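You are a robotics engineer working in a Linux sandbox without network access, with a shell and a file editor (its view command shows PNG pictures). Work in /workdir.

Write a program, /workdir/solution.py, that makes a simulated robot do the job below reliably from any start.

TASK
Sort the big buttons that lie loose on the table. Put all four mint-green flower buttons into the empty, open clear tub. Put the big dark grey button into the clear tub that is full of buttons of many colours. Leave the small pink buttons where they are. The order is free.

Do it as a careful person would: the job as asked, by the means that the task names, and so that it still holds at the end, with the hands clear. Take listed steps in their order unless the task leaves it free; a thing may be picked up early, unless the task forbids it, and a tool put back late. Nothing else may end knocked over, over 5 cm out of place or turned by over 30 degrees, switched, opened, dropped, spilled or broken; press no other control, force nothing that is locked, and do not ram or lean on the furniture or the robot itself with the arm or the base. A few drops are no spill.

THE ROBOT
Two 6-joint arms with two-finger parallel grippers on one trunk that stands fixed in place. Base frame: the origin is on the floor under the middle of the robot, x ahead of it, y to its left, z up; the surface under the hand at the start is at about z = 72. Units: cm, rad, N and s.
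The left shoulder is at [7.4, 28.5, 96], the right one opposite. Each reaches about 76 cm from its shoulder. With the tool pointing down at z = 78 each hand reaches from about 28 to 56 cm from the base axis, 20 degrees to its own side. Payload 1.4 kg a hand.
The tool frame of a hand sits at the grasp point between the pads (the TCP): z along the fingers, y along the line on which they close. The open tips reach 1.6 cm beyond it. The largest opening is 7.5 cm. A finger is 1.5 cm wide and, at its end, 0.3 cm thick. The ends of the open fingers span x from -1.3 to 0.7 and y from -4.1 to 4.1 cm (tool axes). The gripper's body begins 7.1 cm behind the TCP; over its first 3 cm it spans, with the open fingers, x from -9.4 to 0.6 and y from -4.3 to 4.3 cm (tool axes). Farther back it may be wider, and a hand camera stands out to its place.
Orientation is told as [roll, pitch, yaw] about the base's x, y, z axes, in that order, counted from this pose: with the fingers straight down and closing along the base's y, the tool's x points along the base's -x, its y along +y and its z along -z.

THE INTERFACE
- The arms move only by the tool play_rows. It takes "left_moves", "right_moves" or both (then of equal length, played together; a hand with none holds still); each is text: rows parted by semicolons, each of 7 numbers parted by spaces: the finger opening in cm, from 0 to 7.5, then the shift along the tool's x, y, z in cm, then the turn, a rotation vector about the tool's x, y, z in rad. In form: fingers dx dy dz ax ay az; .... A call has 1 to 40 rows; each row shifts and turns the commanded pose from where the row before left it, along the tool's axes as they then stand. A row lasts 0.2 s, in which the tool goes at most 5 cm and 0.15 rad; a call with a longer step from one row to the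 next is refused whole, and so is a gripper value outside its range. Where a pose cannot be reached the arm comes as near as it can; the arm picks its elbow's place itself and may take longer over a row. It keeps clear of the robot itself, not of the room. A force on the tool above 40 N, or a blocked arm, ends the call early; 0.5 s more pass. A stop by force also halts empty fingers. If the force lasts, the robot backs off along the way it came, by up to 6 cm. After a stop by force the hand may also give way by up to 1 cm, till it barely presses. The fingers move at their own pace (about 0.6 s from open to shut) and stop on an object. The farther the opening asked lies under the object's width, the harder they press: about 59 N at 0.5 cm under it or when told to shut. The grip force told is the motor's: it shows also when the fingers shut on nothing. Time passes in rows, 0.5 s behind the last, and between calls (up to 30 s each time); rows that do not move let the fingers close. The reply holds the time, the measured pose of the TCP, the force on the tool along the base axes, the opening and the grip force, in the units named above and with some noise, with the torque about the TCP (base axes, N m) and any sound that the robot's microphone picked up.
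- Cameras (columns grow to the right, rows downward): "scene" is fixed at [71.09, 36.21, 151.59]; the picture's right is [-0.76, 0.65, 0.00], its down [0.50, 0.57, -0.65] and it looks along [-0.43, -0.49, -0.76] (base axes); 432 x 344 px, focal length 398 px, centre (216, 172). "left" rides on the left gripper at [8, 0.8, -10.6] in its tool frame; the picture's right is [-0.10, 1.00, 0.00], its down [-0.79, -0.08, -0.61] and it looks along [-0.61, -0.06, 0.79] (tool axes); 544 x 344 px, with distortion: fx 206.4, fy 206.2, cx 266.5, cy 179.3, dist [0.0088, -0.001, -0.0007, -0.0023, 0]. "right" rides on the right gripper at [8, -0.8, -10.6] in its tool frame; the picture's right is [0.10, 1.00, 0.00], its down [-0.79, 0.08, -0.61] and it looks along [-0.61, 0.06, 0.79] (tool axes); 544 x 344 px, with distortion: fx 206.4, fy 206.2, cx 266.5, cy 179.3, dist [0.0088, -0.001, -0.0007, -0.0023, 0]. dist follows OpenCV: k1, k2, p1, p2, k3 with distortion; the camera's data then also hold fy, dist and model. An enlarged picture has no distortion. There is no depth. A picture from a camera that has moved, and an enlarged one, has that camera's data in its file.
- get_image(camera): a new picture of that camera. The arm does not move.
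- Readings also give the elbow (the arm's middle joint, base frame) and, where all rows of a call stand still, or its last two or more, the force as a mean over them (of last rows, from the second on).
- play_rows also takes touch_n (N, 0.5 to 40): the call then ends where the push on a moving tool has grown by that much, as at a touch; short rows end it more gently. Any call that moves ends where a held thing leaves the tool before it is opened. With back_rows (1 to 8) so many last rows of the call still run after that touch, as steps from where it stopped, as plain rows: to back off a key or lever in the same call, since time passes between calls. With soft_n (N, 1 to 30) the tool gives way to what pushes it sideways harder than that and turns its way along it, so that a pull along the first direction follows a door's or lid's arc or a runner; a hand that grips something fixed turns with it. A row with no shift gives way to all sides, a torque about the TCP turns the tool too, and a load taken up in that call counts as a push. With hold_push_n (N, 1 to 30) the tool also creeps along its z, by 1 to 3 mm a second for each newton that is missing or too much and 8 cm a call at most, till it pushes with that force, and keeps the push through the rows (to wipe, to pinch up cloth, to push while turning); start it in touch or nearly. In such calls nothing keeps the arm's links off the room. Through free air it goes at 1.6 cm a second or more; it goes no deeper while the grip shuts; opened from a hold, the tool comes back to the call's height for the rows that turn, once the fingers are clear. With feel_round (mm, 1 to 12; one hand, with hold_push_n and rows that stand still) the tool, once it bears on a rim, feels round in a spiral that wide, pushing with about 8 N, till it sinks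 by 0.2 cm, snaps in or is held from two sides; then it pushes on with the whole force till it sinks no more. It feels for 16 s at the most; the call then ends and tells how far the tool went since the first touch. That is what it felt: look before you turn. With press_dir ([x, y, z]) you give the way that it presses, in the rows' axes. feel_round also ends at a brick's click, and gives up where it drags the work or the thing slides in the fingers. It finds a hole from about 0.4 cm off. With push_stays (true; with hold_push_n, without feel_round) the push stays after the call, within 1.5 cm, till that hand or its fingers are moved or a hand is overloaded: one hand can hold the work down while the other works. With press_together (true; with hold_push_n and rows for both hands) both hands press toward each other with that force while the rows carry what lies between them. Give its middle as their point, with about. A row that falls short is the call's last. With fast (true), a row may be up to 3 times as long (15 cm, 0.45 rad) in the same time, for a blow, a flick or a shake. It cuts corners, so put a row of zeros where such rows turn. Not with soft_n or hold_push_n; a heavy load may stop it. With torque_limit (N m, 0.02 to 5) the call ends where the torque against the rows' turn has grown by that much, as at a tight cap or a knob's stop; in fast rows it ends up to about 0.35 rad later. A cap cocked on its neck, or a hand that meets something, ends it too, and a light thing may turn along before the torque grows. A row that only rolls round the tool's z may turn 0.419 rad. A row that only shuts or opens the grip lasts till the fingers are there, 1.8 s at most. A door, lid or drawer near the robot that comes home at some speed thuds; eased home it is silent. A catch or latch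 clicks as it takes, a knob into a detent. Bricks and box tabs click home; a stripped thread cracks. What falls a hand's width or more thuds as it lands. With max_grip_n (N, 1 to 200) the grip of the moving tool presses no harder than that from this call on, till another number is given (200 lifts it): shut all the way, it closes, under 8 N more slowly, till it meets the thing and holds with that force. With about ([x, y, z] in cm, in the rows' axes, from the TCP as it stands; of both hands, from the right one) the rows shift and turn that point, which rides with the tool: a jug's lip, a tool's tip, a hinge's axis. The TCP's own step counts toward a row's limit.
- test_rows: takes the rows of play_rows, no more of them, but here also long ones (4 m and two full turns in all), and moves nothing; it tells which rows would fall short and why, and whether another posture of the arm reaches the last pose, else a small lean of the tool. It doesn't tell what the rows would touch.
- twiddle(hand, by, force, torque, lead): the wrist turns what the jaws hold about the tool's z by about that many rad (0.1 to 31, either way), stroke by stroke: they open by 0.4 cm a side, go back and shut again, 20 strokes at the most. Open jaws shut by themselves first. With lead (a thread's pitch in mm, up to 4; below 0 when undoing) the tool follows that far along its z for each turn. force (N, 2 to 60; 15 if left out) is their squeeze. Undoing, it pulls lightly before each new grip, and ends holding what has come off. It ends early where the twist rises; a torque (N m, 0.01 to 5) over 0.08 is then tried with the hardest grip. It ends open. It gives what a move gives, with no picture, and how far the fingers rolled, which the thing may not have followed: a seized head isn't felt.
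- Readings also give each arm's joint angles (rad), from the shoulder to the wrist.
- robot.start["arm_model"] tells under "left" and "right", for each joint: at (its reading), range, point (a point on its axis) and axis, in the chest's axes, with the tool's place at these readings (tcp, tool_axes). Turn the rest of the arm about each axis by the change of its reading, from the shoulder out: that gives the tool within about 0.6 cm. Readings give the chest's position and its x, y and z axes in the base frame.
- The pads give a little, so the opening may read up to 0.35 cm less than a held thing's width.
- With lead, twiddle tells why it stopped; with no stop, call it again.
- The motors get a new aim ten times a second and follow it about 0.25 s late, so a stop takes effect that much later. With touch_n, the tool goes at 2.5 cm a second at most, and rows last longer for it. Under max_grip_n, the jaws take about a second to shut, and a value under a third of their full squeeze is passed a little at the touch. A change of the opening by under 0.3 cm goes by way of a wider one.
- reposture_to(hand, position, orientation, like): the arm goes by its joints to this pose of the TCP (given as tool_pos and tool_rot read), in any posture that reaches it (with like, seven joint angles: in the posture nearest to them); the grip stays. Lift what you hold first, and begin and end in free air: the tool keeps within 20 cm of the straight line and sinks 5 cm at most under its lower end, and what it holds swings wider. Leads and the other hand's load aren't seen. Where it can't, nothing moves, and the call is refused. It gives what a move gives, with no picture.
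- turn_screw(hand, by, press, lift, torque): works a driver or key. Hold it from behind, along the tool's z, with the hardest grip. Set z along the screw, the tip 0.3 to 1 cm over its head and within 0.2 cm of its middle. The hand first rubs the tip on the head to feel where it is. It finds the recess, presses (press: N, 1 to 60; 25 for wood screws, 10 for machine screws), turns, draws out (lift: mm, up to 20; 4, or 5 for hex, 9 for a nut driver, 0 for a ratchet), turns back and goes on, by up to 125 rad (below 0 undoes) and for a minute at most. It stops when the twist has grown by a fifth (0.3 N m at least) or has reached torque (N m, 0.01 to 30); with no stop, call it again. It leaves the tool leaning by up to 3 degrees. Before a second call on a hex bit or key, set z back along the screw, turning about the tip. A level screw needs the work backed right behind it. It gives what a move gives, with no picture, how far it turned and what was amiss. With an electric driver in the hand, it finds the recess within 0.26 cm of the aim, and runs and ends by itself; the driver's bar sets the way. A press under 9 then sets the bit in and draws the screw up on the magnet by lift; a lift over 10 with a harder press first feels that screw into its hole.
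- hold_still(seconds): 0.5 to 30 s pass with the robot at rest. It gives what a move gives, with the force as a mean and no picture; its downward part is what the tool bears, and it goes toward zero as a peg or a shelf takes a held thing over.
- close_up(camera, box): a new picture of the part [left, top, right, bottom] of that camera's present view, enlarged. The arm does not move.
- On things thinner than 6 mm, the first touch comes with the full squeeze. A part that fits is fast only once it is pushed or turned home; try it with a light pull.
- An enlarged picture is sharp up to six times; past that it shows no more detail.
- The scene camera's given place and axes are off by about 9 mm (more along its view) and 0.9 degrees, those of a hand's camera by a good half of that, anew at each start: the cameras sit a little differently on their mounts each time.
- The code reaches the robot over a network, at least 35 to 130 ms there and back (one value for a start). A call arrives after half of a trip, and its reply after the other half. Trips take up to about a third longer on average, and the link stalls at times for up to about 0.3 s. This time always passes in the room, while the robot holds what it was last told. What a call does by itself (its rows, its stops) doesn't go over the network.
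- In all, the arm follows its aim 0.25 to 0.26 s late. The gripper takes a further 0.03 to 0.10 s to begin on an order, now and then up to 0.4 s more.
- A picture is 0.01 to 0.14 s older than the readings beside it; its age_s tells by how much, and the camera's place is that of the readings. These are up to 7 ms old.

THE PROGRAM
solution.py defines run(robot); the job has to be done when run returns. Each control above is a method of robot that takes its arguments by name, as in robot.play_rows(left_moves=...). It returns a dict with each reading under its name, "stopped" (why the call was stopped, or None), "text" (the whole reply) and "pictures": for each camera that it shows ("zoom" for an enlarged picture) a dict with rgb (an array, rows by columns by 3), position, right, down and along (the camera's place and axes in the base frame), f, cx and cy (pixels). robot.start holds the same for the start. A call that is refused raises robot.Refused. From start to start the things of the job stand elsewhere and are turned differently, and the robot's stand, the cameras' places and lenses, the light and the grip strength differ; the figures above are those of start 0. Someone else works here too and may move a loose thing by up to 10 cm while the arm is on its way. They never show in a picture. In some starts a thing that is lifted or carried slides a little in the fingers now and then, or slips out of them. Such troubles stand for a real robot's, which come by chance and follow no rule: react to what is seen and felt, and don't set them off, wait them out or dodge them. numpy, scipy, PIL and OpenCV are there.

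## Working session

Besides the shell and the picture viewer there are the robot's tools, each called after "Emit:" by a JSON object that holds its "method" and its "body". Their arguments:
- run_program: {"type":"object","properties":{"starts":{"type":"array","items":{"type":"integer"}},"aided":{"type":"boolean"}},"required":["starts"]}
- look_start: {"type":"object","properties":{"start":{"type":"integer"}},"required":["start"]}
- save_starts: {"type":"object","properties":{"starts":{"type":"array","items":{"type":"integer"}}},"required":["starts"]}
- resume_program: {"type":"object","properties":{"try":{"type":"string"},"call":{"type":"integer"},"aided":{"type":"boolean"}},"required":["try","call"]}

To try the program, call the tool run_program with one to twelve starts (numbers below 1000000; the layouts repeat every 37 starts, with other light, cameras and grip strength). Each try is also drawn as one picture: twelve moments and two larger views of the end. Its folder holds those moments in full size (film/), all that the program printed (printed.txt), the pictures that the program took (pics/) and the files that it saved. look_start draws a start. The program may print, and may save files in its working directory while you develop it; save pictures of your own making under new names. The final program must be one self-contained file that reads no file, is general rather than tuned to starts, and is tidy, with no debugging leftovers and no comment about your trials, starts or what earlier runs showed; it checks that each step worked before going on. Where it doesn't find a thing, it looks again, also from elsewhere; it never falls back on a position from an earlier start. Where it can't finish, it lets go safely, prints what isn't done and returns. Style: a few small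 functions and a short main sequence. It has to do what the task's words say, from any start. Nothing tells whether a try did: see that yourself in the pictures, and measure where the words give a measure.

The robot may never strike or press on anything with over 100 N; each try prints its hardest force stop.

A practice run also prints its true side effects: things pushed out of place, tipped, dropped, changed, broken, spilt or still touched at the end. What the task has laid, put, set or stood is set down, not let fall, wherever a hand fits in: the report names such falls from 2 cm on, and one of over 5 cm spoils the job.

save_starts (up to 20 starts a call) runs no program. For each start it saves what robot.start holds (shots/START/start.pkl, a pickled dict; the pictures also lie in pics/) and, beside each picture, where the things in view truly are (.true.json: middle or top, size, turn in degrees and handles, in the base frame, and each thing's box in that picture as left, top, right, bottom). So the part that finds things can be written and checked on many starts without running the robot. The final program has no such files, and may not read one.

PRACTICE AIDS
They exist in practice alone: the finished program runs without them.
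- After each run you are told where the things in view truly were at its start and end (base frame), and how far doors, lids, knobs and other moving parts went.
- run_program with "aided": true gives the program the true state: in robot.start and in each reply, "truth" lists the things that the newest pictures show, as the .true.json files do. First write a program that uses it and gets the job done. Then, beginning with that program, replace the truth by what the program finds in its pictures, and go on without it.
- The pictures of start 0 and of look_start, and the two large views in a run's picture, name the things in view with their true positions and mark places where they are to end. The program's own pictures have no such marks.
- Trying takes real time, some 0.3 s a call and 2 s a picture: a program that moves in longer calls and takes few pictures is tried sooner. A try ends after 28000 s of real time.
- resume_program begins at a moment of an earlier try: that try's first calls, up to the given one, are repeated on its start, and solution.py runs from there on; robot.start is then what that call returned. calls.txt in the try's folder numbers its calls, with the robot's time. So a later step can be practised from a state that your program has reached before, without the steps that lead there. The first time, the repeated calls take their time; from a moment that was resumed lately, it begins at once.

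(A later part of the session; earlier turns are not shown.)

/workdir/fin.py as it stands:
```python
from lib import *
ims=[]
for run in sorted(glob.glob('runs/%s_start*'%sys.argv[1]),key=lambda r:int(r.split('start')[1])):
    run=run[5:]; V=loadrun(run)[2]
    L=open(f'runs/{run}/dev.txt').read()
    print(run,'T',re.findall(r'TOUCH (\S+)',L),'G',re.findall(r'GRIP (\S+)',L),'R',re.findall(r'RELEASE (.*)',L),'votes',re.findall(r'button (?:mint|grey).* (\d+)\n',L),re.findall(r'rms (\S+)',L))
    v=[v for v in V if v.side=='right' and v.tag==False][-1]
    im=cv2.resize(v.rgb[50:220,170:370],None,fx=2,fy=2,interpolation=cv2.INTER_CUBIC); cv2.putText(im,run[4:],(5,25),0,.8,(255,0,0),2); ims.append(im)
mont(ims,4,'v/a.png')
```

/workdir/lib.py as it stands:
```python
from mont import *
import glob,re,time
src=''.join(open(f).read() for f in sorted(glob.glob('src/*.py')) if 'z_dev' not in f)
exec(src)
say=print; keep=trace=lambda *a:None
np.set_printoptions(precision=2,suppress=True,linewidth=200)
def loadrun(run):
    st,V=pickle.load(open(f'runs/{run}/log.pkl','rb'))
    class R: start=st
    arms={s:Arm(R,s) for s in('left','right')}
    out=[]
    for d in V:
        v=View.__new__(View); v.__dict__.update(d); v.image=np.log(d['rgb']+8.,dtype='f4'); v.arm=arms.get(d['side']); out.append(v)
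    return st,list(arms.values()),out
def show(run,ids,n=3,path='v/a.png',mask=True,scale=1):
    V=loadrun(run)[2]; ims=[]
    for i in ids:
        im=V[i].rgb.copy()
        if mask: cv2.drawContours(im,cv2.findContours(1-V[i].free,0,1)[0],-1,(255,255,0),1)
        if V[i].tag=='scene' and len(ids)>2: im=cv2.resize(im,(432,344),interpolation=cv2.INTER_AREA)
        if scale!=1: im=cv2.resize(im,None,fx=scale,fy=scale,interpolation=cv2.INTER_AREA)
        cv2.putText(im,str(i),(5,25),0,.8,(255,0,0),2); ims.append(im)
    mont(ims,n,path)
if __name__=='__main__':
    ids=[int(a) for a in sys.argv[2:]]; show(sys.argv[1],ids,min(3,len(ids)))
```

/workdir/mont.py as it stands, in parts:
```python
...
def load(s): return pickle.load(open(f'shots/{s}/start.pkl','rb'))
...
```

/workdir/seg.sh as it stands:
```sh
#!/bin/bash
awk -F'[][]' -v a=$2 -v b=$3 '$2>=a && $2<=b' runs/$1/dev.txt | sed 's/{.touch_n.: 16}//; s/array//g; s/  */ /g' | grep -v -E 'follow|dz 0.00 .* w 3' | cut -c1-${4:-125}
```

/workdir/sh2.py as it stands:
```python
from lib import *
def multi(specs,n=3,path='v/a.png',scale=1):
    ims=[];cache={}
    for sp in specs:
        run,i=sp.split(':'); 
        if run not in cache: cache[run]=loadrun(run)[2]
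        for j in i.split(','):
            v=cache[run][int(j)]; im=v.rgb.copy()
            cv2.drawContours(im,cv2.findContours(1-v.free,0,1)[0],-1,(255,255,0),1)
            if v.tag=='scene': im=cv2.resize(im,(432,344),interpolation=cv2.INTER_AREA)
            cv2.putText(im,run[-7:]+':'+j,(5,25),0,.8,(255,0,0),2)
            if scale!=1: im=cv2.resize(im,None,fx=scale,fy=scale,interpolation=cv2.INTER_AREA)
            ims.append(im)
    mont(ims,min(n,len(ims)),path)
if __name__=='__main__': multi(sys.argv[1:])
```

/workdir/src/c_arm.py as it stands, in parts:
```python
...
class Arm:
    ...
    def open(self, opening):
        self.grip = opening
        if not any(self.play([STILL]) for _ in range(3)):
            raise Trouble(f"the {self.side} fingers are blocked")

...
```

```bash
cd /workdir && cat src/c_arm.py src/d_calib.py
```

```text
# ---------------------------------------------------------------- moving

class Arm:
    """One arm with its hand camera; poses are true ones, that is corrected by the calibration."""

    MOVING = [0, 1, 3, 4, 5, 6]

    def __init__(self, robot, side):
        self.robot, self.side, self.outward = robot, side, 1 if side == "left" else -1
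        model = {key: np.array(value, float) for key, value in robot.start["arm_model"][side].items()}
        chest = frame(np.transpose(robot.start["chest axes"]), robot.start["chest position"])
        self.axes = model["axis"][self.MOVING] @ chest[:3, :3].T
        self.points = carried(chest, model["point"][self.MOVING])
        self.rest, self.limits = model["at"][self.MOVING], model["range"][self.MOVING].T
        self.rest_pose = chest @ frame(model["tool_axes"].T, model["tcp"])
        self.offsets, self.mount, self.sag = np.zeros(6), np.eye(4), 0.0
        self.grip, self.picked_at = OPENING, None
        self.read(robot.start)

    def forward(self, joints, jacobian=False):
        pose, columns = np.eye(4), []
        for axis, point, angle in zip(self.axes, self.points, joints - self.rest):
            columns.append((pose[:3, :3] @ axis, carried(pose, point)))
            rotation = turn(axis * angle)
            pose = pose @ frame(rotation, point - rotation @ point)
        pose = pose @ self.rest_pose
        if not jacobian:
            return pose
        axes, points = np.swapaxes(columns, 0, 1)
        return pose, np.c_[np.cross(axes, pose[:3, 3] - points) / 20, axes].T

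    def inverse(self, goal, joints):
        """The joint angles near the given ones that reach the goal, or None."""
        for _ in range(30):
            pose, jacobian = self.forward(joints, jacobian=True)
            miss = np.r_[(goal - pose)[:3, 3] / 20, turn_vector(goal[:3, :3] @ pose[:3, :3].T)]
            if distance(miss) < 3e-4:
                return joints
            step = np.linalg.solve(jacobian.T @ jacobian + 1e-3 * np.eye(6), jacobian.T @ miss)
            joints = joints + step / max(1, 2 * np.abs(step).max())
        return None

    def true_pose(self, joints):
        return frame(np.eye(3), [0, 0, -self.sag]) @ self.forward(joints + self.offsets)

    def bearing(self, xy):
        return np.arctan2(*(xy - self.points[0, :2])[::-1])

    def posture(self, aim, height, margin=0.0):
        """The joint readings at the aim, or None where they are not this far within their limits."""
        goal = frame(np.eye(3), [0, 0, self.sag]) @ tool_pose(aim, height)
        joints = self.inverse(goal, np.r_[self.bearing(aim.xy) * self.axes[0, 2], 0.7, 1.7, 0.7, 1.57, 0])
        if joints is None:
            return None
        joints = joints - self.offsets
        low = self.limits[0] + margin * np.array([1, 1, 3.5, 1, 1, 1])      # keep the elbow bent
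        return joints if ((joints > low) & (joints < self.limits[1] - margin)).all() else None

    def read(self, reply):
        roll, pitch, yaw = reply[self.side + "_tool_rot"]
        rotation = turn([0, 0, yaw]) @ turn([0, pitch, 0]) @ turn([roll, 0, 0]) @ turn([0, np.pi, 0])
        told = np.array(reply[self.side + "_joint angles"])[self.MOVING]
        exact = self.inverse(frame(rotation, reply[self.side + "_tool_pos"]), told)
        self.joints = told if exact is None else exact
        self.width = reply[self.side + "_gripper_width"]

    @property
    def pose(self):
        return self.true_pose(self.joints)

    @property
    def height(self):
        return carried(self.pose, finger_points(self.width))[:, 2].min() - TABLE

    @property
    def holds(self):
        return self.grip == 0 and self.width > 0.15

    def rows(self, aim, height, step, start=None):
        """Rows that swing the joints evenly to the aim while the height changes steadily."""
        ends = [self.joints if start is None else start, self.posture(aim, height)]
        if ends[1] is None:
            raise Trouble(f"the {self.side} arm cannot reach {np.round(aim.xy)}")
        levels = [self.true_pose(joints)[2, 3] for joints in ends]
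        for points in count(2):
            path = [frame(np.eye(3), [0, 0, z - self.true_pose(joints)[2, 3]]) @ self.forward(joints)
                    for joints, z in zip(np.linspace(*ends, points), np.linspace(*levels, points))]
            rows = np.array([[*move[:3, 3], *turn_vector(move)] for move in np.linalg.solve(path[:-1], path[1:])])
            if distance(rows[:, :3]).max() <= step and distance(rows[:, 3:]).max() <= 0.14:
                return list(rows)

    def text(self, rows):
        return {self.side + "_moves": "; ".join(" ".join(f"{v:.4f}" for v in (self.grip, *row)) for row in rows)}

    def play(self, rows, **options):
        """Play the rows and come to rest; tells whether nothing stopped them."""
        rows = [*rows, STILL]
        for first in range(0, len(rows), 40):
            reply = self.robot.play_rows(**self.text(rows[first:first + 40]), **options)
            self.read(reply)
            trace(self, rows, reply, options)  #D
            if reply["stopped"]:
                return False
        return True

    def move(self, aim, height, step=3.5):
        self.last_aim = aim, height  #D
        return self.play(self.rows(aim, height, step))

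    def press(self, rows):
        """Play the rows while the hand sinks, about 0.3 cm a row, until it rests lightly on something."""
        return self.play(rows, hold_push_n=4, press_dir=(-self.forward(self.joints)[2, :3]).tolist())

    def lower(self, aim, height):
        """Sink to the height, steering onto the aim; tells whether something held the hand up first."""
        self.last_aim = aim, height  #D
        stalled = -3        # the joints' friction takes up the first rows
        for _ in range(30):
            before = self.height
            if before < height + 0.3 or stalled >= 4:
                break
            rows = self.rows(aim, before, 1.0) if before > 0.9 and stalled <= 0 else [STILL]
            rows += [STILL] * int(np.clip(2 * (before - max(height, 0) - 2), 0, 4))
            self.press(rows)
            stalled = stalled + len(rows) + 1 if self.height > before - 0.12 else 0
        return self.height >= height + 0.3

    def shift_up(self, rise):
        steps = int(rise) + 1
        self.play([np.r_[self.forward(self.joints)[2, :3] * rise / steps, 0, 0, 0]] * steps)

    def pinch(self):
        self.grip = 0
        self.press([STILL] * 3)

    def open(self, opening):
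        self.grip = opening
        if not any(self.play([STILL]) for _ in range(3)):
            raise Trouble(f"the {self.side} fingers are blocked")

    def rise(self, height=TRAVEL_HEIGHT):
        for _ in range(4):
            if self.height < height - 1.0:
                self.shift_up(height - self.height)

    def travel(self, aim, height=TRAVEL_HEIGHT):
        self.rise()
        if not self.move(aim, height):
            raise Trouble(f"the {self.side} arm was stopped on its way")
        self.play([STILL] * 8)      # the soft links settle later than the readings do

    def can_go(self, aim, *heights):
        """Whether the arm gets to the aim at these heights in turn, well clear of its limits and its body."""
        postures = [self.posture(aim, height, margin=0.14) for height in heights]
        if any(posture is None for posture in postures):
            return False
        rows = [row for height, start in zip(heights, [None, *postures]) for row in self.rows(aim, height, 5, start)]
        return len(rows) <= 40 and "would fall short" not in self.robot.test_rows(**self.text(rows))["text"]

    def correct(self, view):
        in_hand = np.linalg.solve(self.forward(view.joints), view.told_pose)
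        view.pose = self.true_pose(view.joints) @ self.mount @ in_hand

    def look(self, close=False):
        """A view from the hand, or an enlarged one of the fingertips, with the gripper masked out."""
        if close:
            view = View(self.robot.close_up(camera=self.side, box=[160, 62, 374, 197])["pictures"]["zoom"])
        else:
            view = View(self.robot.get_image(camera=self.side)["pictures"][self.side])
        view.arm, view.joints = self, self.joints
        self.correct(view)
        for side in (-1, 1):
            view.hide(carried(self.pose, finger_points(self.width, [side])))
        view.hide(carried(self.pose, list(product((-9.4, FINGER_BACK), (-5, 5), (-5.6, -12)))))
        keep(view, close)  #D
        return view


# ---------------------------------------------------------------- surveying

def park(arm):
    arm.travel(Aim(np.array([21.0, 46.0 * arm.outward]), 0.8 * arm.outward, 0.0), 24.0)


def sweep(arm):
    """Pictures of the arm's half of the table, from varied postures."""
    views = []
    for x, y, height, heading, tilt in ((31, 38, 24, 0, 0), (41, 32, 21, 0, 0.3), (38, 24, 14, 1.3, 0),
                                        (32, 8, 20, 0.7, 0), (28, 8, 24, -0.3, 0), (46, 10, 17, -0.3, 0.35),
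                                        (35, 12, 16, -1.8, 0), (31, 20, 10, -0.4, 0.1)):
        aim = Aim(np.array([x, y * arm.outward], float), heading * arm.outward, tilt)
        if arm.posture(aim, height) is not None and arm.move(aim, height):
            views.append(arm.look())
    park(arm)
    return views


def plain_sightings(view):
    """The buttons that the view shows at not too flat an angle."""
    height = view.pose[2, 3] - TABLE
    return [b for b in find_buttons(view) if distance(b.xy, view.pose[:2, 3]) < 1.9 * height]


def calibrate(arms, scene, views):
    """Fit joint offsets and camera mounts so that all pictures agree on the buttons and show the fingertips right.

    Corrects the arms and the views in place and returns the scene camera's correction.
    """
    views = [scene, *views]
    sightings = [plain_sightings(view) for view in views]
    pixels = [view.pixel(np.reshape([[*b.xy, BUTTON_Z] for b in seen], (-1, 3))) for view, seen in zip(views, sightings)]
    kinds = [100 * list(BUTTON_AREA).index(b.kind) for seen in sightings for b in seen]
    if len(kinds) < 8:
        raise Trouble("too few buttons are in sight")
    spread = np.array([0.1 + (view.arm is not None) * 0.006 * distance([*b.xy, TABLE], view.pose[:3, 3]) ** 2
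                       / (view.pose[2, 3] - TABLE) for view, seen in zip(views, sightings) for b in seen])
    own = [[view for view in views if view.arm is arm] for arm in arms]
    tips = [(group[0], *find_fingertips(group)) for group in own if group]
    likely = np.r_[[0.012] * 3, [0.8] * 3, ([0.02, 0.04, 0.04, 0.06, 0.04, 0.06] + [0.007] * 3 + [0.35] * 3) * len(arms)]

    def places(unknowns):
        errors = (unknowns * likely).reshape(-1, 6)
        scene.pose = scene.told_pose @ frame(turn(errors[0, :3]), errors[0, 3:])
        for arm, offsets, mount in zip(arms, errors[1::2], errors[2::2]):
            arm.offsets, arm.mount = offsets, frame(turn(mount[:3]), mount[3:])
        for view in views[1:]:
            view.arm.correct(view)
        return np.vstack([view.on_table(seen) for view, seen in zip(views, pixels)])

    def misfit(unknowns, average, slack):
        xy = places(unknowns)
        apart = (xy - average @ xy) / (spread[:, None] * slack)
        fingers = [view.pixel(carried(view.arm.true_pose(view.joints), corners)) - seen
                   for view, corners, seen in tips]
        return np.r_[(apart / (1 + distance(apart)[:, None] ** 2 / 4) ** 0.35).ravel(), np.ravel(fingers) / 0.4, unknowns]

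    unknowns = np.zeros(len(likely))
    for gap in (7, 5, 3.5, 2.5, 2, 1.5, 1.5):
        groups = fclusterdata(np.c_[places(unknowns), kinds], gap, "distance", method="average")
        weights = (groups[:, None] == groups) / spread ** 2
        unknowns = least_squares(misfit, unknowns, args=(weights / weights.sum(1)[:, None], gap / 1.5), max_nfev=12).x
    say('calib n', len(kinds), 'groups', sorted(Counter(groups).values()), 'rms', np.std(misfit(unknowns, weights / weights.sum(1)[:, None], 1)[:2 * len(kinds)]), 'x', unknowns.round(1))  #D
    places(unknowns)
    return np.linalg.solve(scene.told_pose, scene.pose)
```

```bash
cd /workdir && cat src/e_table.py src/f_main.py src/z_dev.py build.py
```

```text
class Table:
    """Where the two tubs and the loose buttons were last seen."""

    def __init__(self, robot, arms):
        self.robot, self.arms = robot, arms
        self.tubs, self.buttons = {}, []
        self.tried, self.placed = [], {kind: [] for kind in WANTED}
        for arm in arms:
            park(arm)
        scene = sharp_scene(robot)
        keep(scene, 'scene')  #D
        views = [view for arm in arms for view in sweep(arm)]
        self.scene_error = calibrate(arms, scene, views)
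        for kind in ("grey", "mint"):
            self.identify_tub(kind, [scene, *views])
        self.list_buttons([scene, *views])

    def scene(self):
        for arm in self.arms:
            park(arm)
        view = sharp_scene(self.robot)
        view.pose = view.told_pose @ self.scene_error
        keep(view, 'scene')  #D
        return view

    def identify_tub(self, kind, views):
        """Go and look at likely places; lids and the closed tub with its contents fail the second look."""
        def suits(tub):
            return tub.fit > 0.33 and tub.speckle > 0.35 if kind == "grey" else tub.fit > 0.45 and tub.speckle < 0.12

        checked = []
        for view in views:
            for guess in sorted(filter(suits, find_tubs(view, TUB_SHAPE[kind])), key=lambda tub: -tub.fit)[:3]:
                arm = self.arms[0 if guess.xy[1] > 0 else 1]
                aim = first_possible(arm, [Aim(guess.xy, arm.bearing(guess.xy), tilt) for tilt in (0, 0.3, 0.6)], 12)
                say('tub guess', kind, guess[1:])  #D
                if aim and not nearest(checked, guess.xy, 1.5):
                    checked.append(guess)
                    arm.travel(aim, 12)
                    tub = nearest(find_tubs(arm.look(), guess.shape, around(guess.xy, 14)), guess.xy, 1.5)
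                    say('tub check', kind, tub and tub[1:])  #D
                    park(arm)
                    if tub and suits(tub):
                        self.tubs[kind] = tub
                        return
        raise Trouble(f"the tub for the {kind} buttons was not found")

    def follow_tub(self, kind, view):
        """Find a known tub again near its last place; tells whether the view shows it."""
        old = self.tubs[kind]
        tubs = [tub for tub in find_tubs(view, old.shape, around(old.xy, 20))
                if distance(tub.xy, old.xy) < 12 and (tub.speckle > 0.33) == (kind == "grey")]
        say('follow', kind, old.xy, [tub[1:] for tub in tubs])  #D
        tubs = [tub for tub in tubs if tub.fit > (0.3 if distance(tub.xy, old.xy) < 1.2 else 0.38 if kind == "grey" else 0.5)]
        if tubs:
            self.tubs[kind] = max(tubs, key=lambda tub: tub.fit + 0.2 * (distance(tub.xy, old.xy) < 1.2))
        return bool(tubs)

    def is_loose(self, button):
        return all(outline_distance(button.xy - tub.xy, tub.shape.floor, tub.angle) > tub.shape.filled_to
                   for tub in self.tubs.values())

    def list_buttons(self, views):
        """The loose buttons that more than one view shows, the best attested first."""
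        seen = [button for view in views for button in plain_sightings(view) if self.is_loose(button)]
        votes = [sum(b.kind == button.kind and distance(b.xy, button.xy) < 1.0 for b in seen) for button in seen]
        self.buttons = []
        for vote, button in sorted(zip(votes, seen), key=lambda pair: -pair[0]):
            if vote > 1 and not nearest(self.buttons, button.xy, 1.4):
                self.buttons.append(button)
                say('button', button.kind, button.xy, round(button.area, 1), vote)  #D

    def look_again(self):
        scene = self.scene()
        for kind in self.tubs:
            self.follow_tub(kind, scene)
        self.list_buttons([scene, *(view for arm in self.arms for view in sweep(arm))])


# ---------------------------------------------------------------- planning

def stances(arm, xy):
    return [Aim(xy, arm.bearing(xy) + swing, tilt)
            for swing in np.linspace(-1.9, 1.9, 21) for tilt in np.linspace(-0.45, 0.6, 8)]


def first_possible(arm, aims, *heights):
    return next((aim for aim in aims if arm.can_go(aim, *heights)), None)


def shortfall(gaps, wanted):
    return max(0.0, wanted - np.min(gaps)) ** 2


def awkwardness(arm, aim):
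    """Cost of leaning or swinging the hand, of stretching the arm and of coming near the robot's body."""
    pose = tool_pose(aim, 0)
    hand = carried(pose, [[9, 2, -11], [9, -2, -11], [-9.4, 4.5, -8], [-9.4, -4.5, -8]])
    stretch = distance(carried(pose, [0, 0, -24]), arm.points[1])
    return (1.5 * abs(aim.tilt) + 3 * aim.tilt ** 2 + 0.25 * abs(aim.heading - arm.bearing(aim.xy))
            + 0.3 * shortfall(hand[:, 0], 15.5) + 0.06 * shortfall(45, stretch))


def tub_gaps(points, tub, inside):
    """How far each point keeps from the tub's wall, coming from above."""
    out = outline_distance(points[:, :2] - tub.xy, tub.shape.rim, tub.angle)
    above = points[:, 2] - TABLE - tub.shape.height
    return np.maximum(above, -out - 0.3 + 0.22 * np.minimum(above, 0) if inside else out)


def plan_grasp(arm, button, table, view=None):
    """The aim that keeps the fingers clearest of tubs, other buttons and clutter, and has not failed before."""
    fingers = np.vstack([finger_points(OPENING), finger_points(2.0)])
    others = [b for b in table.buttons if 1.0 < distance(b.xy, button.xy) < 5]
    failed = [aim for aim in table.tried if distance(aim.xy, button.xy) < 1.0]
    crowded = clutter(view, button.xy, 6, 0.1) if view else np.zeros((120, 120))

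    def cost(aim):
        points = carried(tool_pose(aim, 0), fingers)
        tips = points[points[:, 2] < TABLE + 0.8, :2]
        return (awkwardness(arm, aim) + 6 * crowded.T[tuple(np.int32((tips - button.xy + 6) / 0.1).T)].max()
                + sum(abs(aim.heading - old.heading) + 2 * abs(aim.tilt - old.tilt) < 0.5 for old in failed)
                + sum(2 * shortfall(tub_gaps(points, tub, inside=False), 1.6) for tub in table.tubs.values())
                + sum(6 * shortfall(distance(tips, b.xy) - np.sqrt(BUTTON_AREA[b.kind] / np.pi), 1.0) for b in others))

    aim = first_possible(arm, sorted(stances(arm, button.xy), key=cost), TRAVEL_HEIGHT, 0)
    if aim is None:
        raise Trouble(f"a {button.kind} button is out of reach")
    say('grasp plan', aim.xy, 'swing', aim.heading - arm.bearing(aim.xy), 'tilt', aim.tilt, 'cost', cost(aim))  #D
    return aim


def plan_release(arm, tub, taken):
    """The aim that keeps the fingers clearest of the tub's wall and of the taken spots, given from its middle."""
    fingers = finger_points(2.4)

    def cost(aim):
        points = carried(tool_pose(aim, tub.shape.filled_to + 0.3), fingers)
        return (awkwardness(arm, aim) + 2 * shortfall(tub_gaps(points, tub, inside=True), 1.8)
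                + 0.02 * distance(aim.xy, tub.xy) + sum(0.4 * shortfall(distance(tub.xy + spot, aim.xy), 2) for spot in taken))

    grid = np.array(list(product(np.linspace(-2.8, 2.8, 9), np.linspace(-1.5, 1.5, 5))))
    aims = [aim for spot in grid @ turn([0, 0, -tub.angle])[:2, :2] for aim in stances(arm, tub.xy + spot)]
    aim = first_possible(arm, sorted(aims, key=cost), TRAVEL_HEIGHT, tub.shape.filled_to)
    if aim is None:
        raise Trouble("a tub is out of reach")
    say('release plan', aim.xy - tub.xy, 'swing', aim.heading - arm.bearing(aim.xy), 'tilt', aim.tilt, 'cost', cost(aim), 'gap', tub_gaps(carried(tool_pose(aim, tub.shape.filled_to + 0.3), fingers), tub, True).min())  #D
    return aim


# ---------------------------------------------------------------- doing

def sight(view, button, within, cell=0.1):
    seen = find_buttons(view, around(button.xy, within + 4), cell)
    say('sight', button.xy, [(b.kind, b.xy - button.xy, round(b.area, 2)) for b in seen if distance(b.xy, button.xy) < within])  #D
    return seen


def hover(arm, button, table):
    """Bring the hand over the button as it lies now, turned for the grasp."""
    aim = plan_grasp(arm, button, table)
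    for _ in range(4):
        arm.travel(aim)
        view = arm.look()
        seen = sight(view, button, 12)
        for kind, tub in table.tubs.items():
            if distance(tub.xy, button.xy) < 20:
                table.follow_tub(kind, view)
        seen = list(filter(table.is_loose, seen))
        table.buttons = seen + [b for b in table.buttons if b is not button and not nearest(seen, b.xy, 1.5)]
        expected, button = button, nearest([b for b in seen if b.kind == button.kind], button.xy, 12)
        if button is None:
            raise Trouble(f"a {expected.kind} button is not where it was")
        aim = plan_grasp(arm, button, table, view)
        if distance(button.xy, expected.xy) < 2:
            arm.travel(aim)
            return button, aim
    raise Trouble("a button keeps changing its place")


def straddle(arm, button, aim):
    """Set the open fingertips on the table on either side of the button."""
    def place_in(*views):
        for view in views:
            arm.correct(view)
            found = nearest([b for b in sight(view, button, 2, 0.05) if b.kind == button.kind], button.xy, 1.8)
            if found:
                return found.xy
        raise Trouble(f"no {button.kind} button is under the fingers")

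    if arm.lower(aim, 2.0):
        raise Trouble("the fingers met something above the table")
    from_above = arm.look(close=True)
    aim = aim._replace(xy=place_in(from_above))
    for tolerance in (0.25, 0.3, 0.35, 0.45):
        arm.lower(aim, -1.5)
        say('TOUCH', arm.height, 'sag', arm.sag)  #D
        arm.sag += arm.height
        xy = place_in(arm.look(close=True), from_above)     # down here the fingers' shadow may hide the button
        drift = (arm.pose - tool_pose(aim, 0))[:2, 3]
        along, across = np.abs((aim.xy + drift - xy) @ turn([0, 0, aim.heading])[:2, :2])
        say('MISS', np.array([along, across]), 'drift', drift)  #D
        if along < tolerance and across < 0.5:
            return aim
        arm.rise(2.8)
        aim = aim._replace(xy=xy - 0.6 * drift)
    raise Trouble("the fingers did not come to rest beside the button")


def pick(arm, button, table):
    arm.grip, arm.sag = OPENING, 0.0
    button, aim = hover(arm, button, table)
    table.tried.append(aim)
    arm.picked_at = straddle(arm, button, aim)
    arm.pinch()
    say('GRIP', arm.width)  #D
    if arm.holds:
        arm.move(arm.picked_at, TRAVEL_HEIGHT, step=1.2)
    if not arm.holds:
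        raise Trouble(f"a {button.kind} button was not held")
    table.buttons = [b for b in table.buttons if b is not button]


def check_tub(arm, kind, table):
    """Look for the tub, with the scene camera if the hand's does not show it; tells how far it has moved."""
    expected = table.tubs[kind]
    if not table.follow_tub(kind, arm.look()) and not table.follow_tub(kind, table.scene()):
        raise Trouble(f"the tub for the {kind} buttons is not where it was")
    return distance(table.tubs[kind].xy, expected.xy)


def place(arm, kind, table):
    """Set the held button down in its tub."""
    aim = plan_release(arm, table.tubs[kind], table.placed[kind])
    for _ in range(4):
        arm.travel(aim)
        shift = check_tub(arm, kind, table)
        aim = plan_release(arm, table.tubs[kind], table.placed[kind])
        if shift < 2:
            break
    tub = table.tubs[kind]
    arm.travel(aim)
    if arm.lower(aim, tub.shape.filled_to + 0.5):
        arm.shift_up(1.0)       # fingers that open under load would drag the tub
    say('RELEASE', arm.height)  #D
    if arm.height > tub.shape.filled_to + 1.6 or not arm.holds:
        raise Trouble(f"a {kind} button did not get down into its tub")
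    arm.open(arm.width + 0.9)
    arm.move(aim, TRAVEL_HEIGHT, step=0.8)
    check_tub(arm, kind, table)
    if table.is_loose(aim):
        raise Trouble(f"a {kind} button was set down beside its tub")
    table.placed[kind].append(aim.xy - tub.xy)


def let_go(arm):
    """Set a held button back where it lay, and lift the open hand clear."""
    if arm.holds:
        arm.rise()
        arm.move(arm.picked_at, TRAVEL_HEIGHT)
        arm.lower(arm.picked_at, 0.3)
    if arm.grip == 0:
        arm.open(2.5)
    arm.rise()


def sort_buttons(robot, arms, missing):
    table = Table(robot, arms)
    for _ in range(9):
        for kind, arm in zip(("grey", "mint"), arms):
            for button in [b for b in table.buttons if b.kind == kind][:missing[kind]]:
                try:
                    pick(arm, button, table)
                    place(arm, kind, table)
                    missing[kind] -= 1
                except Trouble as trouble:
                    print(f"To be tried again: {trouble}.")
                    say('TROUBLE', trouble)  #D
                    let_go(arm)
            park(arm)
        if not +missing:
            return
        table.look_again()


def run(robot):
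    arms = [Arm(robot, side) for side in ("left", "right")]
    missing = Counter(WANTED)
    try:
        sort_buttons(robot, arms, missing)
    except (Trouble, robot.Refused) as trouble:
        print(f"Stopped: {trouble}.")
        for arm in arms:
            let_go(arm)
    print(f"Not seen in their tubs: {dict(+missing)}." if +missing else "All big buttons are sorted.")


import pickle, time as _time
np.set_printoptions(legacy='1.25', precision=2, suppress=True, linewidth=220)
_LOG = open('dev.txt', 'w')
DEV = dict(views=[], truth=None, t=0)
def say(*a):
    print('[%.0f]' % DEV['t'], *[('%.2f' % v if isinstance(v, (float, np.floating)) else v) for v in a], file=_LOG, flush=True)
def keep(view, tag):
    DEV['views'].append(dict(tag=tag, t=DEV['t'], rgb=np.uint8(np.clip(np.exp(view.image) - 7.5, 0, 255)), free=view.free, lens=view.lens, view=view, told_pose=view.told_pose,
        side=view.arm.side if view.arm else None, joints=view.joints, width=view.arm.width if view.arm else None, tool=view.arm.pose if view.arm else None, truth=DEV['truth']))
    say('   view', len(DEV['views']) - 1, tag)
def trace(arm, rows, reply, options):
    DEV['t'] = reply['time']
    aim, h = getattr(arm, 'last_aim', (None, None))
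    e = ''
    if aim:
        d = np.linalg.solve(tool_pose(aim, arm.height), arm.pose); e = '%s %s' % (d[:2, 3], np.degrees(turn_vector(d)).round(1))
    say('   ', arm.side[0], len(rows), 'dz %.2f' % sum(r[2] for r in rows), 'h', arm.height, 'err', e, 'w', arm.width, 'F', reply[arm.side + '_force'], 'P' if options else '', (reply['stopped'] or '')[:110], [(k, v) for k, v in reply.items() if 'sound' in k or 'short' in k or 'heard' in k] or '')
class Spy:
    def __init__(s, r): s.r = r; s.start = r.start; s.Refused = r.Refused
    def __getattr__(s, n):
        def f(**k):
            o = getattr(s.r, n)(**k)
            if o.get('pictures') and o.get('truth'): DEV['truth'] = [t for t in o['truth'] if 'spare' in t['name'] or 'tub' in t['name']]
            if n == 'test_rows' and 'every row' not in o['text']: say('    test', o['text'][:150].replace('\n', ' '))
            return o
        return f
_run = run
def run(robot):
    t0 = _time.process_time()
    try: _run(Spy(robot))
    finally:
        for d in DEV['views']: d['pose'] = d.pop('view').pose
        pickle.dump(({k: v for k, v in robot.start.items()}, DEV['views']), open('log.pkl', 'wb'))
        say('cpu %.0f' % (_time.process_time() - t0), DEV.get('sum', ''))
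import sys,glob
final='final' in sys.argv
files=[f for f in sorted(glob.glob('src/*.py')) if not(final and 'z_dev' in f)]
s=''.join(open(f).read() for f in files)
if final: s=''.join(l for l in s.splitlines(True) if not l.rstrip().endswith('#D')).rstrip()+'\n'
open('solution.py','w').write(s); compile(s,'s','exec'); print(len(s.splitlines()),'lines')
```

```bash
cd /workdir && ls runs | tail -12; python3 fin.py 014; cp v/a.png v/fin14.png; grep -h TROUBLE runs/014_*/dev.txt; python3 tr.py . '014_*'; cat tr.py
```

```text
013_start21
013_start23
013_start24
013_start25
013_start4
013_start5
014_start23
014_start25
014_start42
014_start46
014_start52
014_start58
014_start23 T ['0.14', '0.56', '0.04', '0.67', '1.19', '-0.02', '0.39', '-0.01', '0.02'] G ['1.63', '1.57', '1.52', '1.56', '1.55'] R ['1.94', '0.72', '0.54', '0.64', '0.94'] votes ['10', '8', '8', '6', '5'] ['0.36']
014_start25 T ['0.00', '-0.01', '0.29', '1.69', '0.32', '0.14', '-0.02', '0.33', '-0.04', '-0.02'] G ['1.62', '1.51', '1.51', '1.58', '1.55'] R ['2.08', '0.53', '0.75', '0.91', '0.77'] votes ['13', '9', '8', '7', '7', '12'] ['0.41']
014_start42 T ['-0.01', '0.32', '-0.02', '0.17', '0.02', '0.02', '0.02', '-0.00'] G ['1.65', '1.54', '1.57', '1.54', '1.50'] R ['1.67', '0.51', '0.42', '0.75', '0.89'] votes ['11', '9', '9', '7', '5', '7'] ['0.32']
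014_start46 T ['0.22', '0.00', '0.35', '0.03', '0.50', '-0.03', '0.23', '0.35', '-0.04'] G ['1.62', '1.59', '1.53', '1.53', '1.55'] R ['1.85', '0.60', '0.60', '0.59', '0.87'] votes ['12', '11', '11', '8', '4'] ['0.39']
014_start52 T ['0.19', '-0.00', '-0.00', '0.35', '-0.03', '0.27', '1.51', '0.11', '0.05', '0.29', '-0.02'] G ['1.61', '1.54', '1.54', '1.56', '1.56'] R ['1.95', '0.67', '0.90', '0.57', '0.62'] votes ['13', '11', '9', '8', '7', '11'] ['0.32']
014_start58 T ['0.21', '0.29', '0.28', '0.08', '0.61'] G ['1.60', '1.55', '1.55', '1.52', '1.57'] R ['1.96', '0.92', '0.72', '0.74', '0.71'] votes ['13', '10', '8', '8', '6'] ['0.40']
[219] TROUBLE no mint button is under the fingers
[314] TROUBLE the fingers met something above the table
[279] TROUBLE no mint button is under the fingers
014_start25 28 [219] TROUBLE no mint button is under the fingers
014_start42 36 [314] TROUBLE the fingers met something above the table
014_start52 35 [279] TROUBLE no mint button is under the fingers
from sh2 import *
specs=[]
for f in sorted(sum([glob.glob('runs/%s/dev.txt'%a) for a in sys.argv[2:]],[])):
    last=None
    for l in open(f):
        m=re.search(r'view (\d+)',l)
        if m: last=m[1]
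        if 'TROUBLE' in l and re.search(sys.argv[1],l): print(f.split('/')[1],last,l.strip()); specs.append(f.split('/')[1]+':'+last)
multi(specs,4,scale=0.7)
```

View /workdir/v/fin14.png

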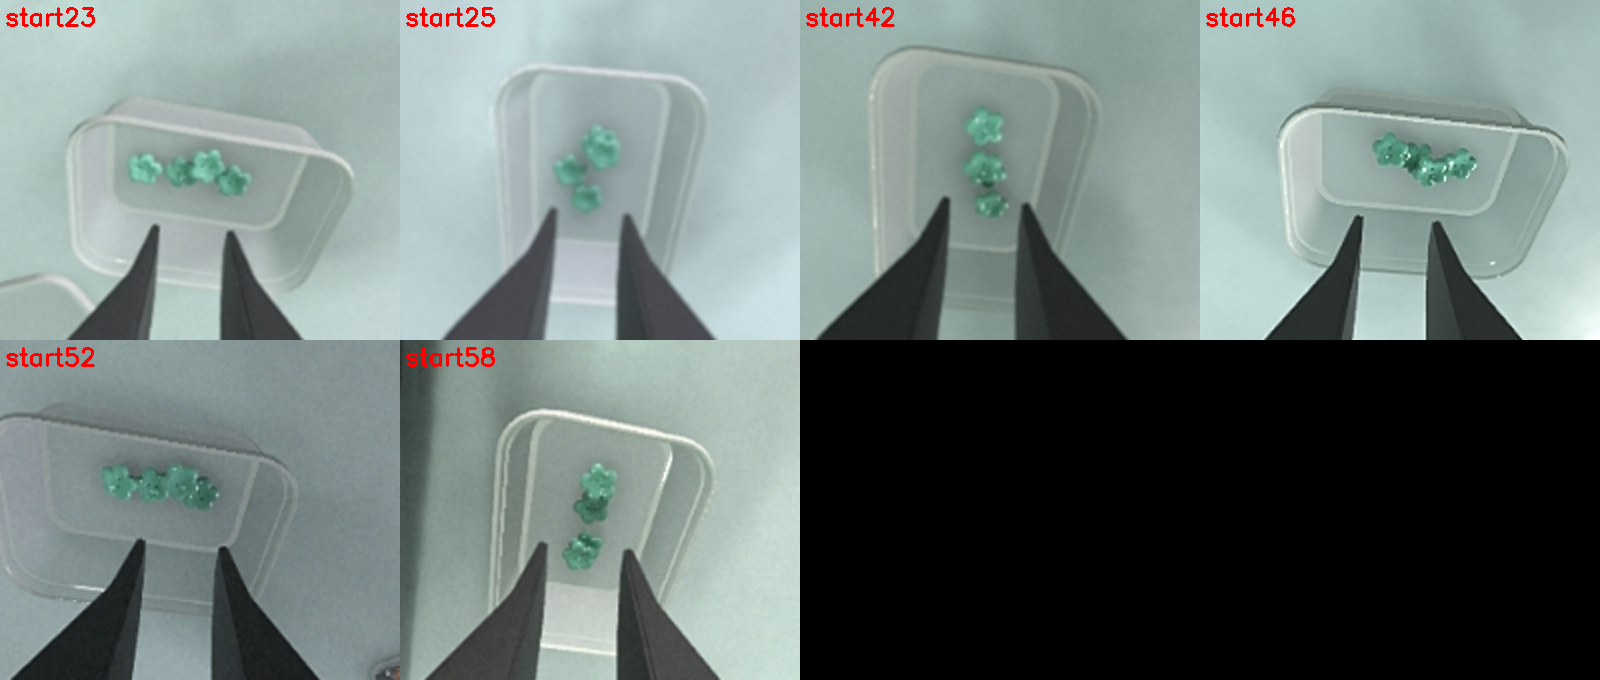

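View /workdir/v/a.png

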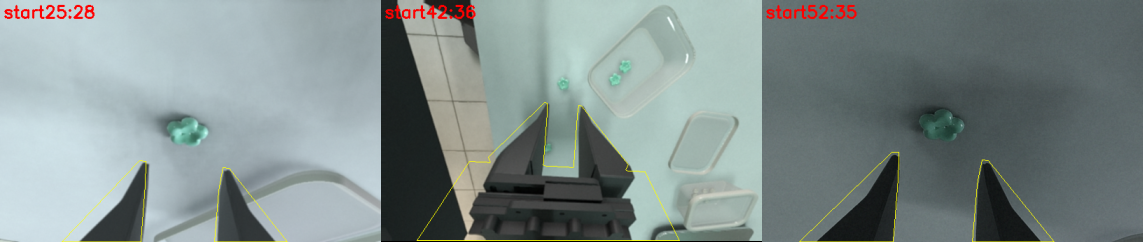

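```bash
cd /workdir && ./seg.sh 014_start25 195 222 170; echo; ./seg.sh 014_start42 290 318 170; echo; ./seg.sh 014_start52 258 281 170
```

```text
[196] r 2 dz 0.65 h 5.93 err [ 0.03 -0.27] [0.3 1. 0.2] w 3.13 F [10.9, 6.5, 0.2] 
[200] r 5 dz 0.20 h 5.13 err [-0.32 0.07] [ 0.1 -1. -0.2] w 3.13 F [2.7, 0.7, 0.5] P 
[202] r 4 dz -0.08 h 4.69 err [-0.24 0.08] [-0.1 -0.9 -0.2] w 3.13 F [-0.1, 0.2, 1.9] P 
[203] r 3 dz -0.04 h 3.50 err [0.15 0.03] [-0.1 0.3 -0. ] w 3.13 F [-3.1, -2.7, 1.2] P 
[204] r 2 dz 0.15 h 2.88 err [-0.09 0.05] [-0.1 0.1 -0.1] w 3.13 F [2.3, 1.5, 0.8] P 
[205] r 2 dz 0.02 h 2.52 err [-0.06 0.02] [-0.1 -0.2 -0. ] w 3.13 F [2.3, 0.9, 1.1] P 
[206] r 2 dz 0.04 h 2.02 err [-0.06 0.03] [-0.1 -0.1 -0. ] w 3.13 F [-0.4, -1.1, 1.4] P 
[206] view 26 True
[206] sight [53.96 -2.19] [('mint', ([-0.07, 0.05]), 1.98)]
[207] r 2 dz 0.02 h 1.42 err [ 0.01 -0.04] [-0.1 -0.1 -0. ] w 3.13 F [3.4, 2.5, 1.0] P 
[208] r 2 dz 0.08 h 0.74 err [0.05 0.03] [-0.1 0.1 -0. ] w 3.13 F [-0.2, -0.3, 1.2] P 
[211] TOUCH 0.29 sag 0.00
[211] view 27 True
[211] sight [53.96 -2.19] [('mint', ([-0.59, -0.31]), 2.16)]
[211] MISS [0.49 0.06] drift [-0.12 -0.07]
[213] r 4 dz -2.43 h 0.25 err [0.24 0.05] [-0.1 0.6 -0.1] w 3.13 F [-0.4, -0.6, -2.4] 
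[214] r 4 dz -2.22 h 2.34 err [ 0.66 -0.03] [-0.1 2.2 -0.1] w 3.13 F [0.3, -0.3, -1.5] 
[215] r 2 dz 0.10 h 2.31 err [-0.22 -0.01] [ 0. -0.1 -0. ] w 3.13 F [0.9, 0.4, -1.0] P 
[216] r 2 dz -0.05 h 1.69 err [0.01 0.03] [ 0. 0.1 -0. ] w 3.13 F [4.0, 1.3, -1.3] P 
[218] r 2 dz 0.08 h 1.75 err [-0.33 -0.01] [-0.1 -1. 0.1] w 3.13 F [5.4, 2.8, -0.9] P 
[219] TOUCH 1.69 sag 0.29
[219] view 28 True
[219] sight [53.96 -2.19] []
[219] sight [53.96 -2.19] []
[219] TROUBLE no mint button is under the fingers
[221] r 9 dz -5.98 h 5.50 err [-0.04 -0.02] [-0.1 -0.1 -0. ] w 3.13 F [0.7, 0.8, -2.1] 

[290] r 4 dz 0.06 h 2.78 err [-0.07 -0.01] [-0.1 -0.2 0.2] w 1.57 F [0.6, -0.1, 1.0] P 
[291] r 2 dz 0.06 h 2.05 err [ 0.11 -0.25] [0.8 0.3 0. ] w 1.57 F [-3.6, -1.4, 2.6] P 
[292] r 2 dz 0.09 h 1.61 err [-0.12 0.26] [-0.5 -0.2 0.2] w 1.57 F [0.4, -0.5, 2.1] P 
[293] r 2 dz 0.06 h 1.03 err [ 0.03 -0.05] [ 0.1 0.1 -0.2] w 1.57 F [-0.7, -0.2, 0.9] P 
[294] r 2 dz 0.08 h 0.42 err [-0.05 -0.01] [ 0.1 0.1 -0.1] w 1.57 F [-0.4, 0.3, 2.3] P 
[294] RELEASE 0.42
[295] r 2 dz 0.00 h 0.30 err [-0.02 -0.03] [-0. 0. -0.1] w 2.48 F [-0.7, 1.4, 1.0] 
[298] r 10 dz -6.60 h 5.99 err [ 0.21 -0.47] [ 0.9 0.5 -0.3] w 2.48 F [-1.0, 0.5, -2.2] 
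[298] view 35 False
[298] test right hand would fall short: row 10, 11 (row 10: the arm would meet the robot's body; short by 2.1 cm and 0.0 rad; no clear posture reaches the last p
[298] grasp plan [ 29.97 -23.47] swing -1.90 tilt -0.30 cost 1.75
[301] r 8 dz -0.83 h 7.31 err [0.2 0.2] [-0.2 -0.3 -0.3] w 3.08 F [3.1, -0.6, -1.1] 
[303] view 36 False
[303] sight [ 29.97 -23.47] [('mint', ([0.14, 0.02]), 2.02), ('mint', ([8.59, 2.54]), 2.25), ('mint', ([7.42, 0.79]), 2.26)]
[303] test right hand would fall short: row 14, 15, 16, 17, 18 (row 14: the arm would meet the robot's body; short by 0.1 cm and 0.052 rad; no clear posture reac
[303] test right hand would fall short: row 15, 16, 17, 18, 19 (row 15: the arm would meet the robot's body; short by 0.2 cm and 0.087 rad; no clear posture reac
[303] test right hand would fall short: row 14, 15, 16, 17 (row 14: the arm would meet the robot's body; short by 0.2 cm and 0.122 rad; no clear posture reaches 
[303] test right hand would fall short: row 16, 17 (row 16: the arm would meet the robot's body; short by 2.1 cm and 0.0 rad; no clear posture reaches the last p
[303] test right hand would fall short: row 17, 18, 19, 20 (row 17: the arm would meet the robot's body; short by 0.4 cm and 0.14 rad; another posture of the arm
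[303] test right hand would fall short: row 13, 14, 15, 16 (row 13: the arm would meet the robot's body; short by 0.2 cm and 0.105 rad; no clear posture reaches 
[303] grasp plan [ 30.12 -23.45] swing 0.19 tilt 0.45 cost 2.61
[309] r 17 dz 1.44 h 7.03 err [-0.25 0.04] [-0.3 -0.1 1. ] w 3.08 F [2.8, -0.4, -2.2] 
[313] r 6 dz -0.01 h 5.45 err [-0.2 -0.08] [ 0.1 -0.7 -0.2] w 3.08 F [0.4, 0.5, 1.6] P 
[314] r 4 dz -0.03 h 5.35 err [-0.07 -0.04] [ 0.1 -0.6 -0.2] w 3.08 F [-0.3, -0.7, 2.3] P 
[314] TROUBLE the fingers met something above the table
[315] r 3 dz -1.50 h 6.50 err [0.26 0.09] [-0. -0.1 -0.2] w 3.08 F [0.0, -0.7, -2.2] 
[315] grasp plan [ 27.41 -33.84] swing 0.00 tilt -0.00 cost 0.00
[317] r 7 dz -1.86 h 7.35 err [-0.26 0.31] [-0.2 -0.9 -0.7] w 3.08 F [-2.2, 0.1, 0.8] 

[261] r 6 dz 0.03 h 5.69 err [-0.18 0.03] [ 0.1 -0.5 0.1] w 3.12 F [0.4, -0.7, 2.0] P 
[262] r 5 dz -0.02 h 4.04 err [ 0. -0.02] [0. 0.4 0.1] w 3.12 F [1.0, -0.3, 1.7] P 
[263] r 2 dz 0.07 h 3.29 err [-0.08 -0.07] [0.1 0. 0.2] w 3.12 F [8.4, 3.5, 0.1] P 
[264] r 2 dz 0.03 h 2.92 err [-0.04 0.09] [ 0.1 -0.1 0.1] w 3.12 F [0.5, -0.3, 1.2] P 
[265] r 2 dz 0.05 h 2.31 err [0.04 0.01] [-0. -0.1 -0.1] w 3.12 F [1.0, 0.1, 1.8] P 
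[266] r 2 dz 0.09 h 1.35 err [ 0.12 -0.03] [ 0.1 0.7 -0.1] w 3.12 F [-7.6, -2.0, 1.4] P 
[266] view 33 True
[266] sight [ 59.64 -10.46] [('mint', ([0.21, 0. ]), 2.08)]
[267] r 2 dz 0.22 h 0.99 err [-0.02 0.05] [ 0. -0.1 -0. ] w 3.12 F [-6.3, -2.3, 2.2] P 
[268] r 2 dz 0.06 h 0.53 err [-0.07 0. ] [ 0. -0.3 -0. ] w 3.12 F [-5.9, -2.7, 2.4] P 
[271] TOUCH 0.27 sag 0.00
[271] view 34 True
[271] sight [ 59.64 -10.46] [('mint', ([-0.18, -0.25]), 1.92)]
[271] MISS [0.64 0.12] drift [0.18 0.08]
[273] r 4 dz -2.52 h 0.15 err [-0.16 -0. ] [ 0. -0.5 -0. ] w 3.12 F [2.8, 1.3, -1.2] 
[274] r 4 dz -2.39 h 2.40 err [0.35 0. ] [-0.1 1.1 -0.1] w 3.12 F [0.4, -1.3, -2.7] 
[275] r 2 dz 0.01 h 2.28 err [-0.16 0.02] [0.1 0.1 0.1] w 3.12 F [11.2, 4.4, -2.8] P 
[276] r 2 dz -0.00 h 1.92 err [-0.11 0.06] [ 0. -0.1 -0. ] w 3.12 F [5.8, 2.1, -0.7] P 
[277] r 2 dz 0.02 h 1.55 err [-0.03 -0.01] [ 0.1 -0.1 0.1] w 3.12 F [5.2, 1.7, -0.2] P 
[278] r 2 dz 0.06 h 1.54 err [-0.22 -0. ] [-0. -0.8 0.1] w 3.12 F [5.0, 0.7, -0.5] P 
[279] TOUCH 1.51 sag 0.27
[279] view 35 True
[279] sight [ 59.64 -10.46] []
[279] sight [ 59.64 -10.46] []
[279] TROUBLE no mint button is under the fingers
[281] r 9 dz -6.27 h 5.24 err [-0.01 0. ] [0.1 0.1 0.1] w 3.12 F [-2.5, -1.0, -1.6] 
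```

```bash
cd /workdir && ls shots | tr '\n' ' '; python3 - <<'E'
import json,glob,collections
c=collections.defaultdict(list)
for f in sorted(glob.glob('shots/*/pics/*scene*.true.json')):
    d=json.load(open(f))
    L=d if isinstance(d,list) else d.get('things',d)
    for t in L: c[t['name']].append(t)
import numpy as np
for k,v in c.items():
    key=[q for q in v[0] if q in('middle','top')][0]
    p=np.array([t.get('middle',t.get('top')) for t in v])
    print(k[:50].ljust(50),len(v),key,p.min(0),p.max(0),v[0].get('size'))
E
grep -h "TOUCH" runs/01[34]_*/dev.txt | awk '{print $3+$5}' | sort -n | tr '\n' ' '
```

```text
0 1 10 11 12 13 14 15 16 17 18 19 2 20 21 22 23 24 25 3 4 5 6 7 8 9 -0.17 -0.13 -0.13 -0.12 -0.12 -0.11 -0.1 -0.09 -0.06 -0.06 -0.05 -0.05 -0.05 -0.05 -0.02 -0.02 -0.01 -0.01 0 0.02 0.02 0.02 0.03 0.04 0.05 0.05 0.08 0.11 0.11 0.12 0.13 0.14 0.14 0.15 0.16 0.16 0.17 0.18 0.18 0.19 0.19 0.19 0.19 0.19 0.19 0.2 0.2 0.21 0.22 0.22 0.23 0.23 0.23 0.23 0.24 0.24 0.25 0.27 0.27 0.27 0.28 0.28 0.28 0.29 0.29 0.29 0.29 0.29 0.29 0.3 0.31 0.32 0.32 0.32 0.33 0.35 0.35 0.35 0.36 0.36 0.37 0.37 0.38 0.38 0.38 0.39 0.39 0.39 0.39 0.39 0.41 0.41 0.42 0.42 0.43 0.43 0.43 0.47 0.48 0.49 0.5 0.52 0.52 0.53 0.53 0.54 0.56 0.56 0.57 0.57 0.58 0.59 0.59 0.6 0.6 0.6 0.61 0.61 0.63 0.64 0.64 0.65 0.67 0.67 0.67 0.72 0.79 0.85 0.89 0.89 0.89 0.89 0.9 0.9 0.9 0.9 0.91 0.92 0.92 1 1.07 1.13 1.14 1.16 1.17 1.17 1.18 1.18 1.19 1.19 1.19 1.24 1.78 1.86 1.98 Traceback (most recent call last):
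  File "<stdin>", line 9, in <module>
IndexError: list index out of range
```

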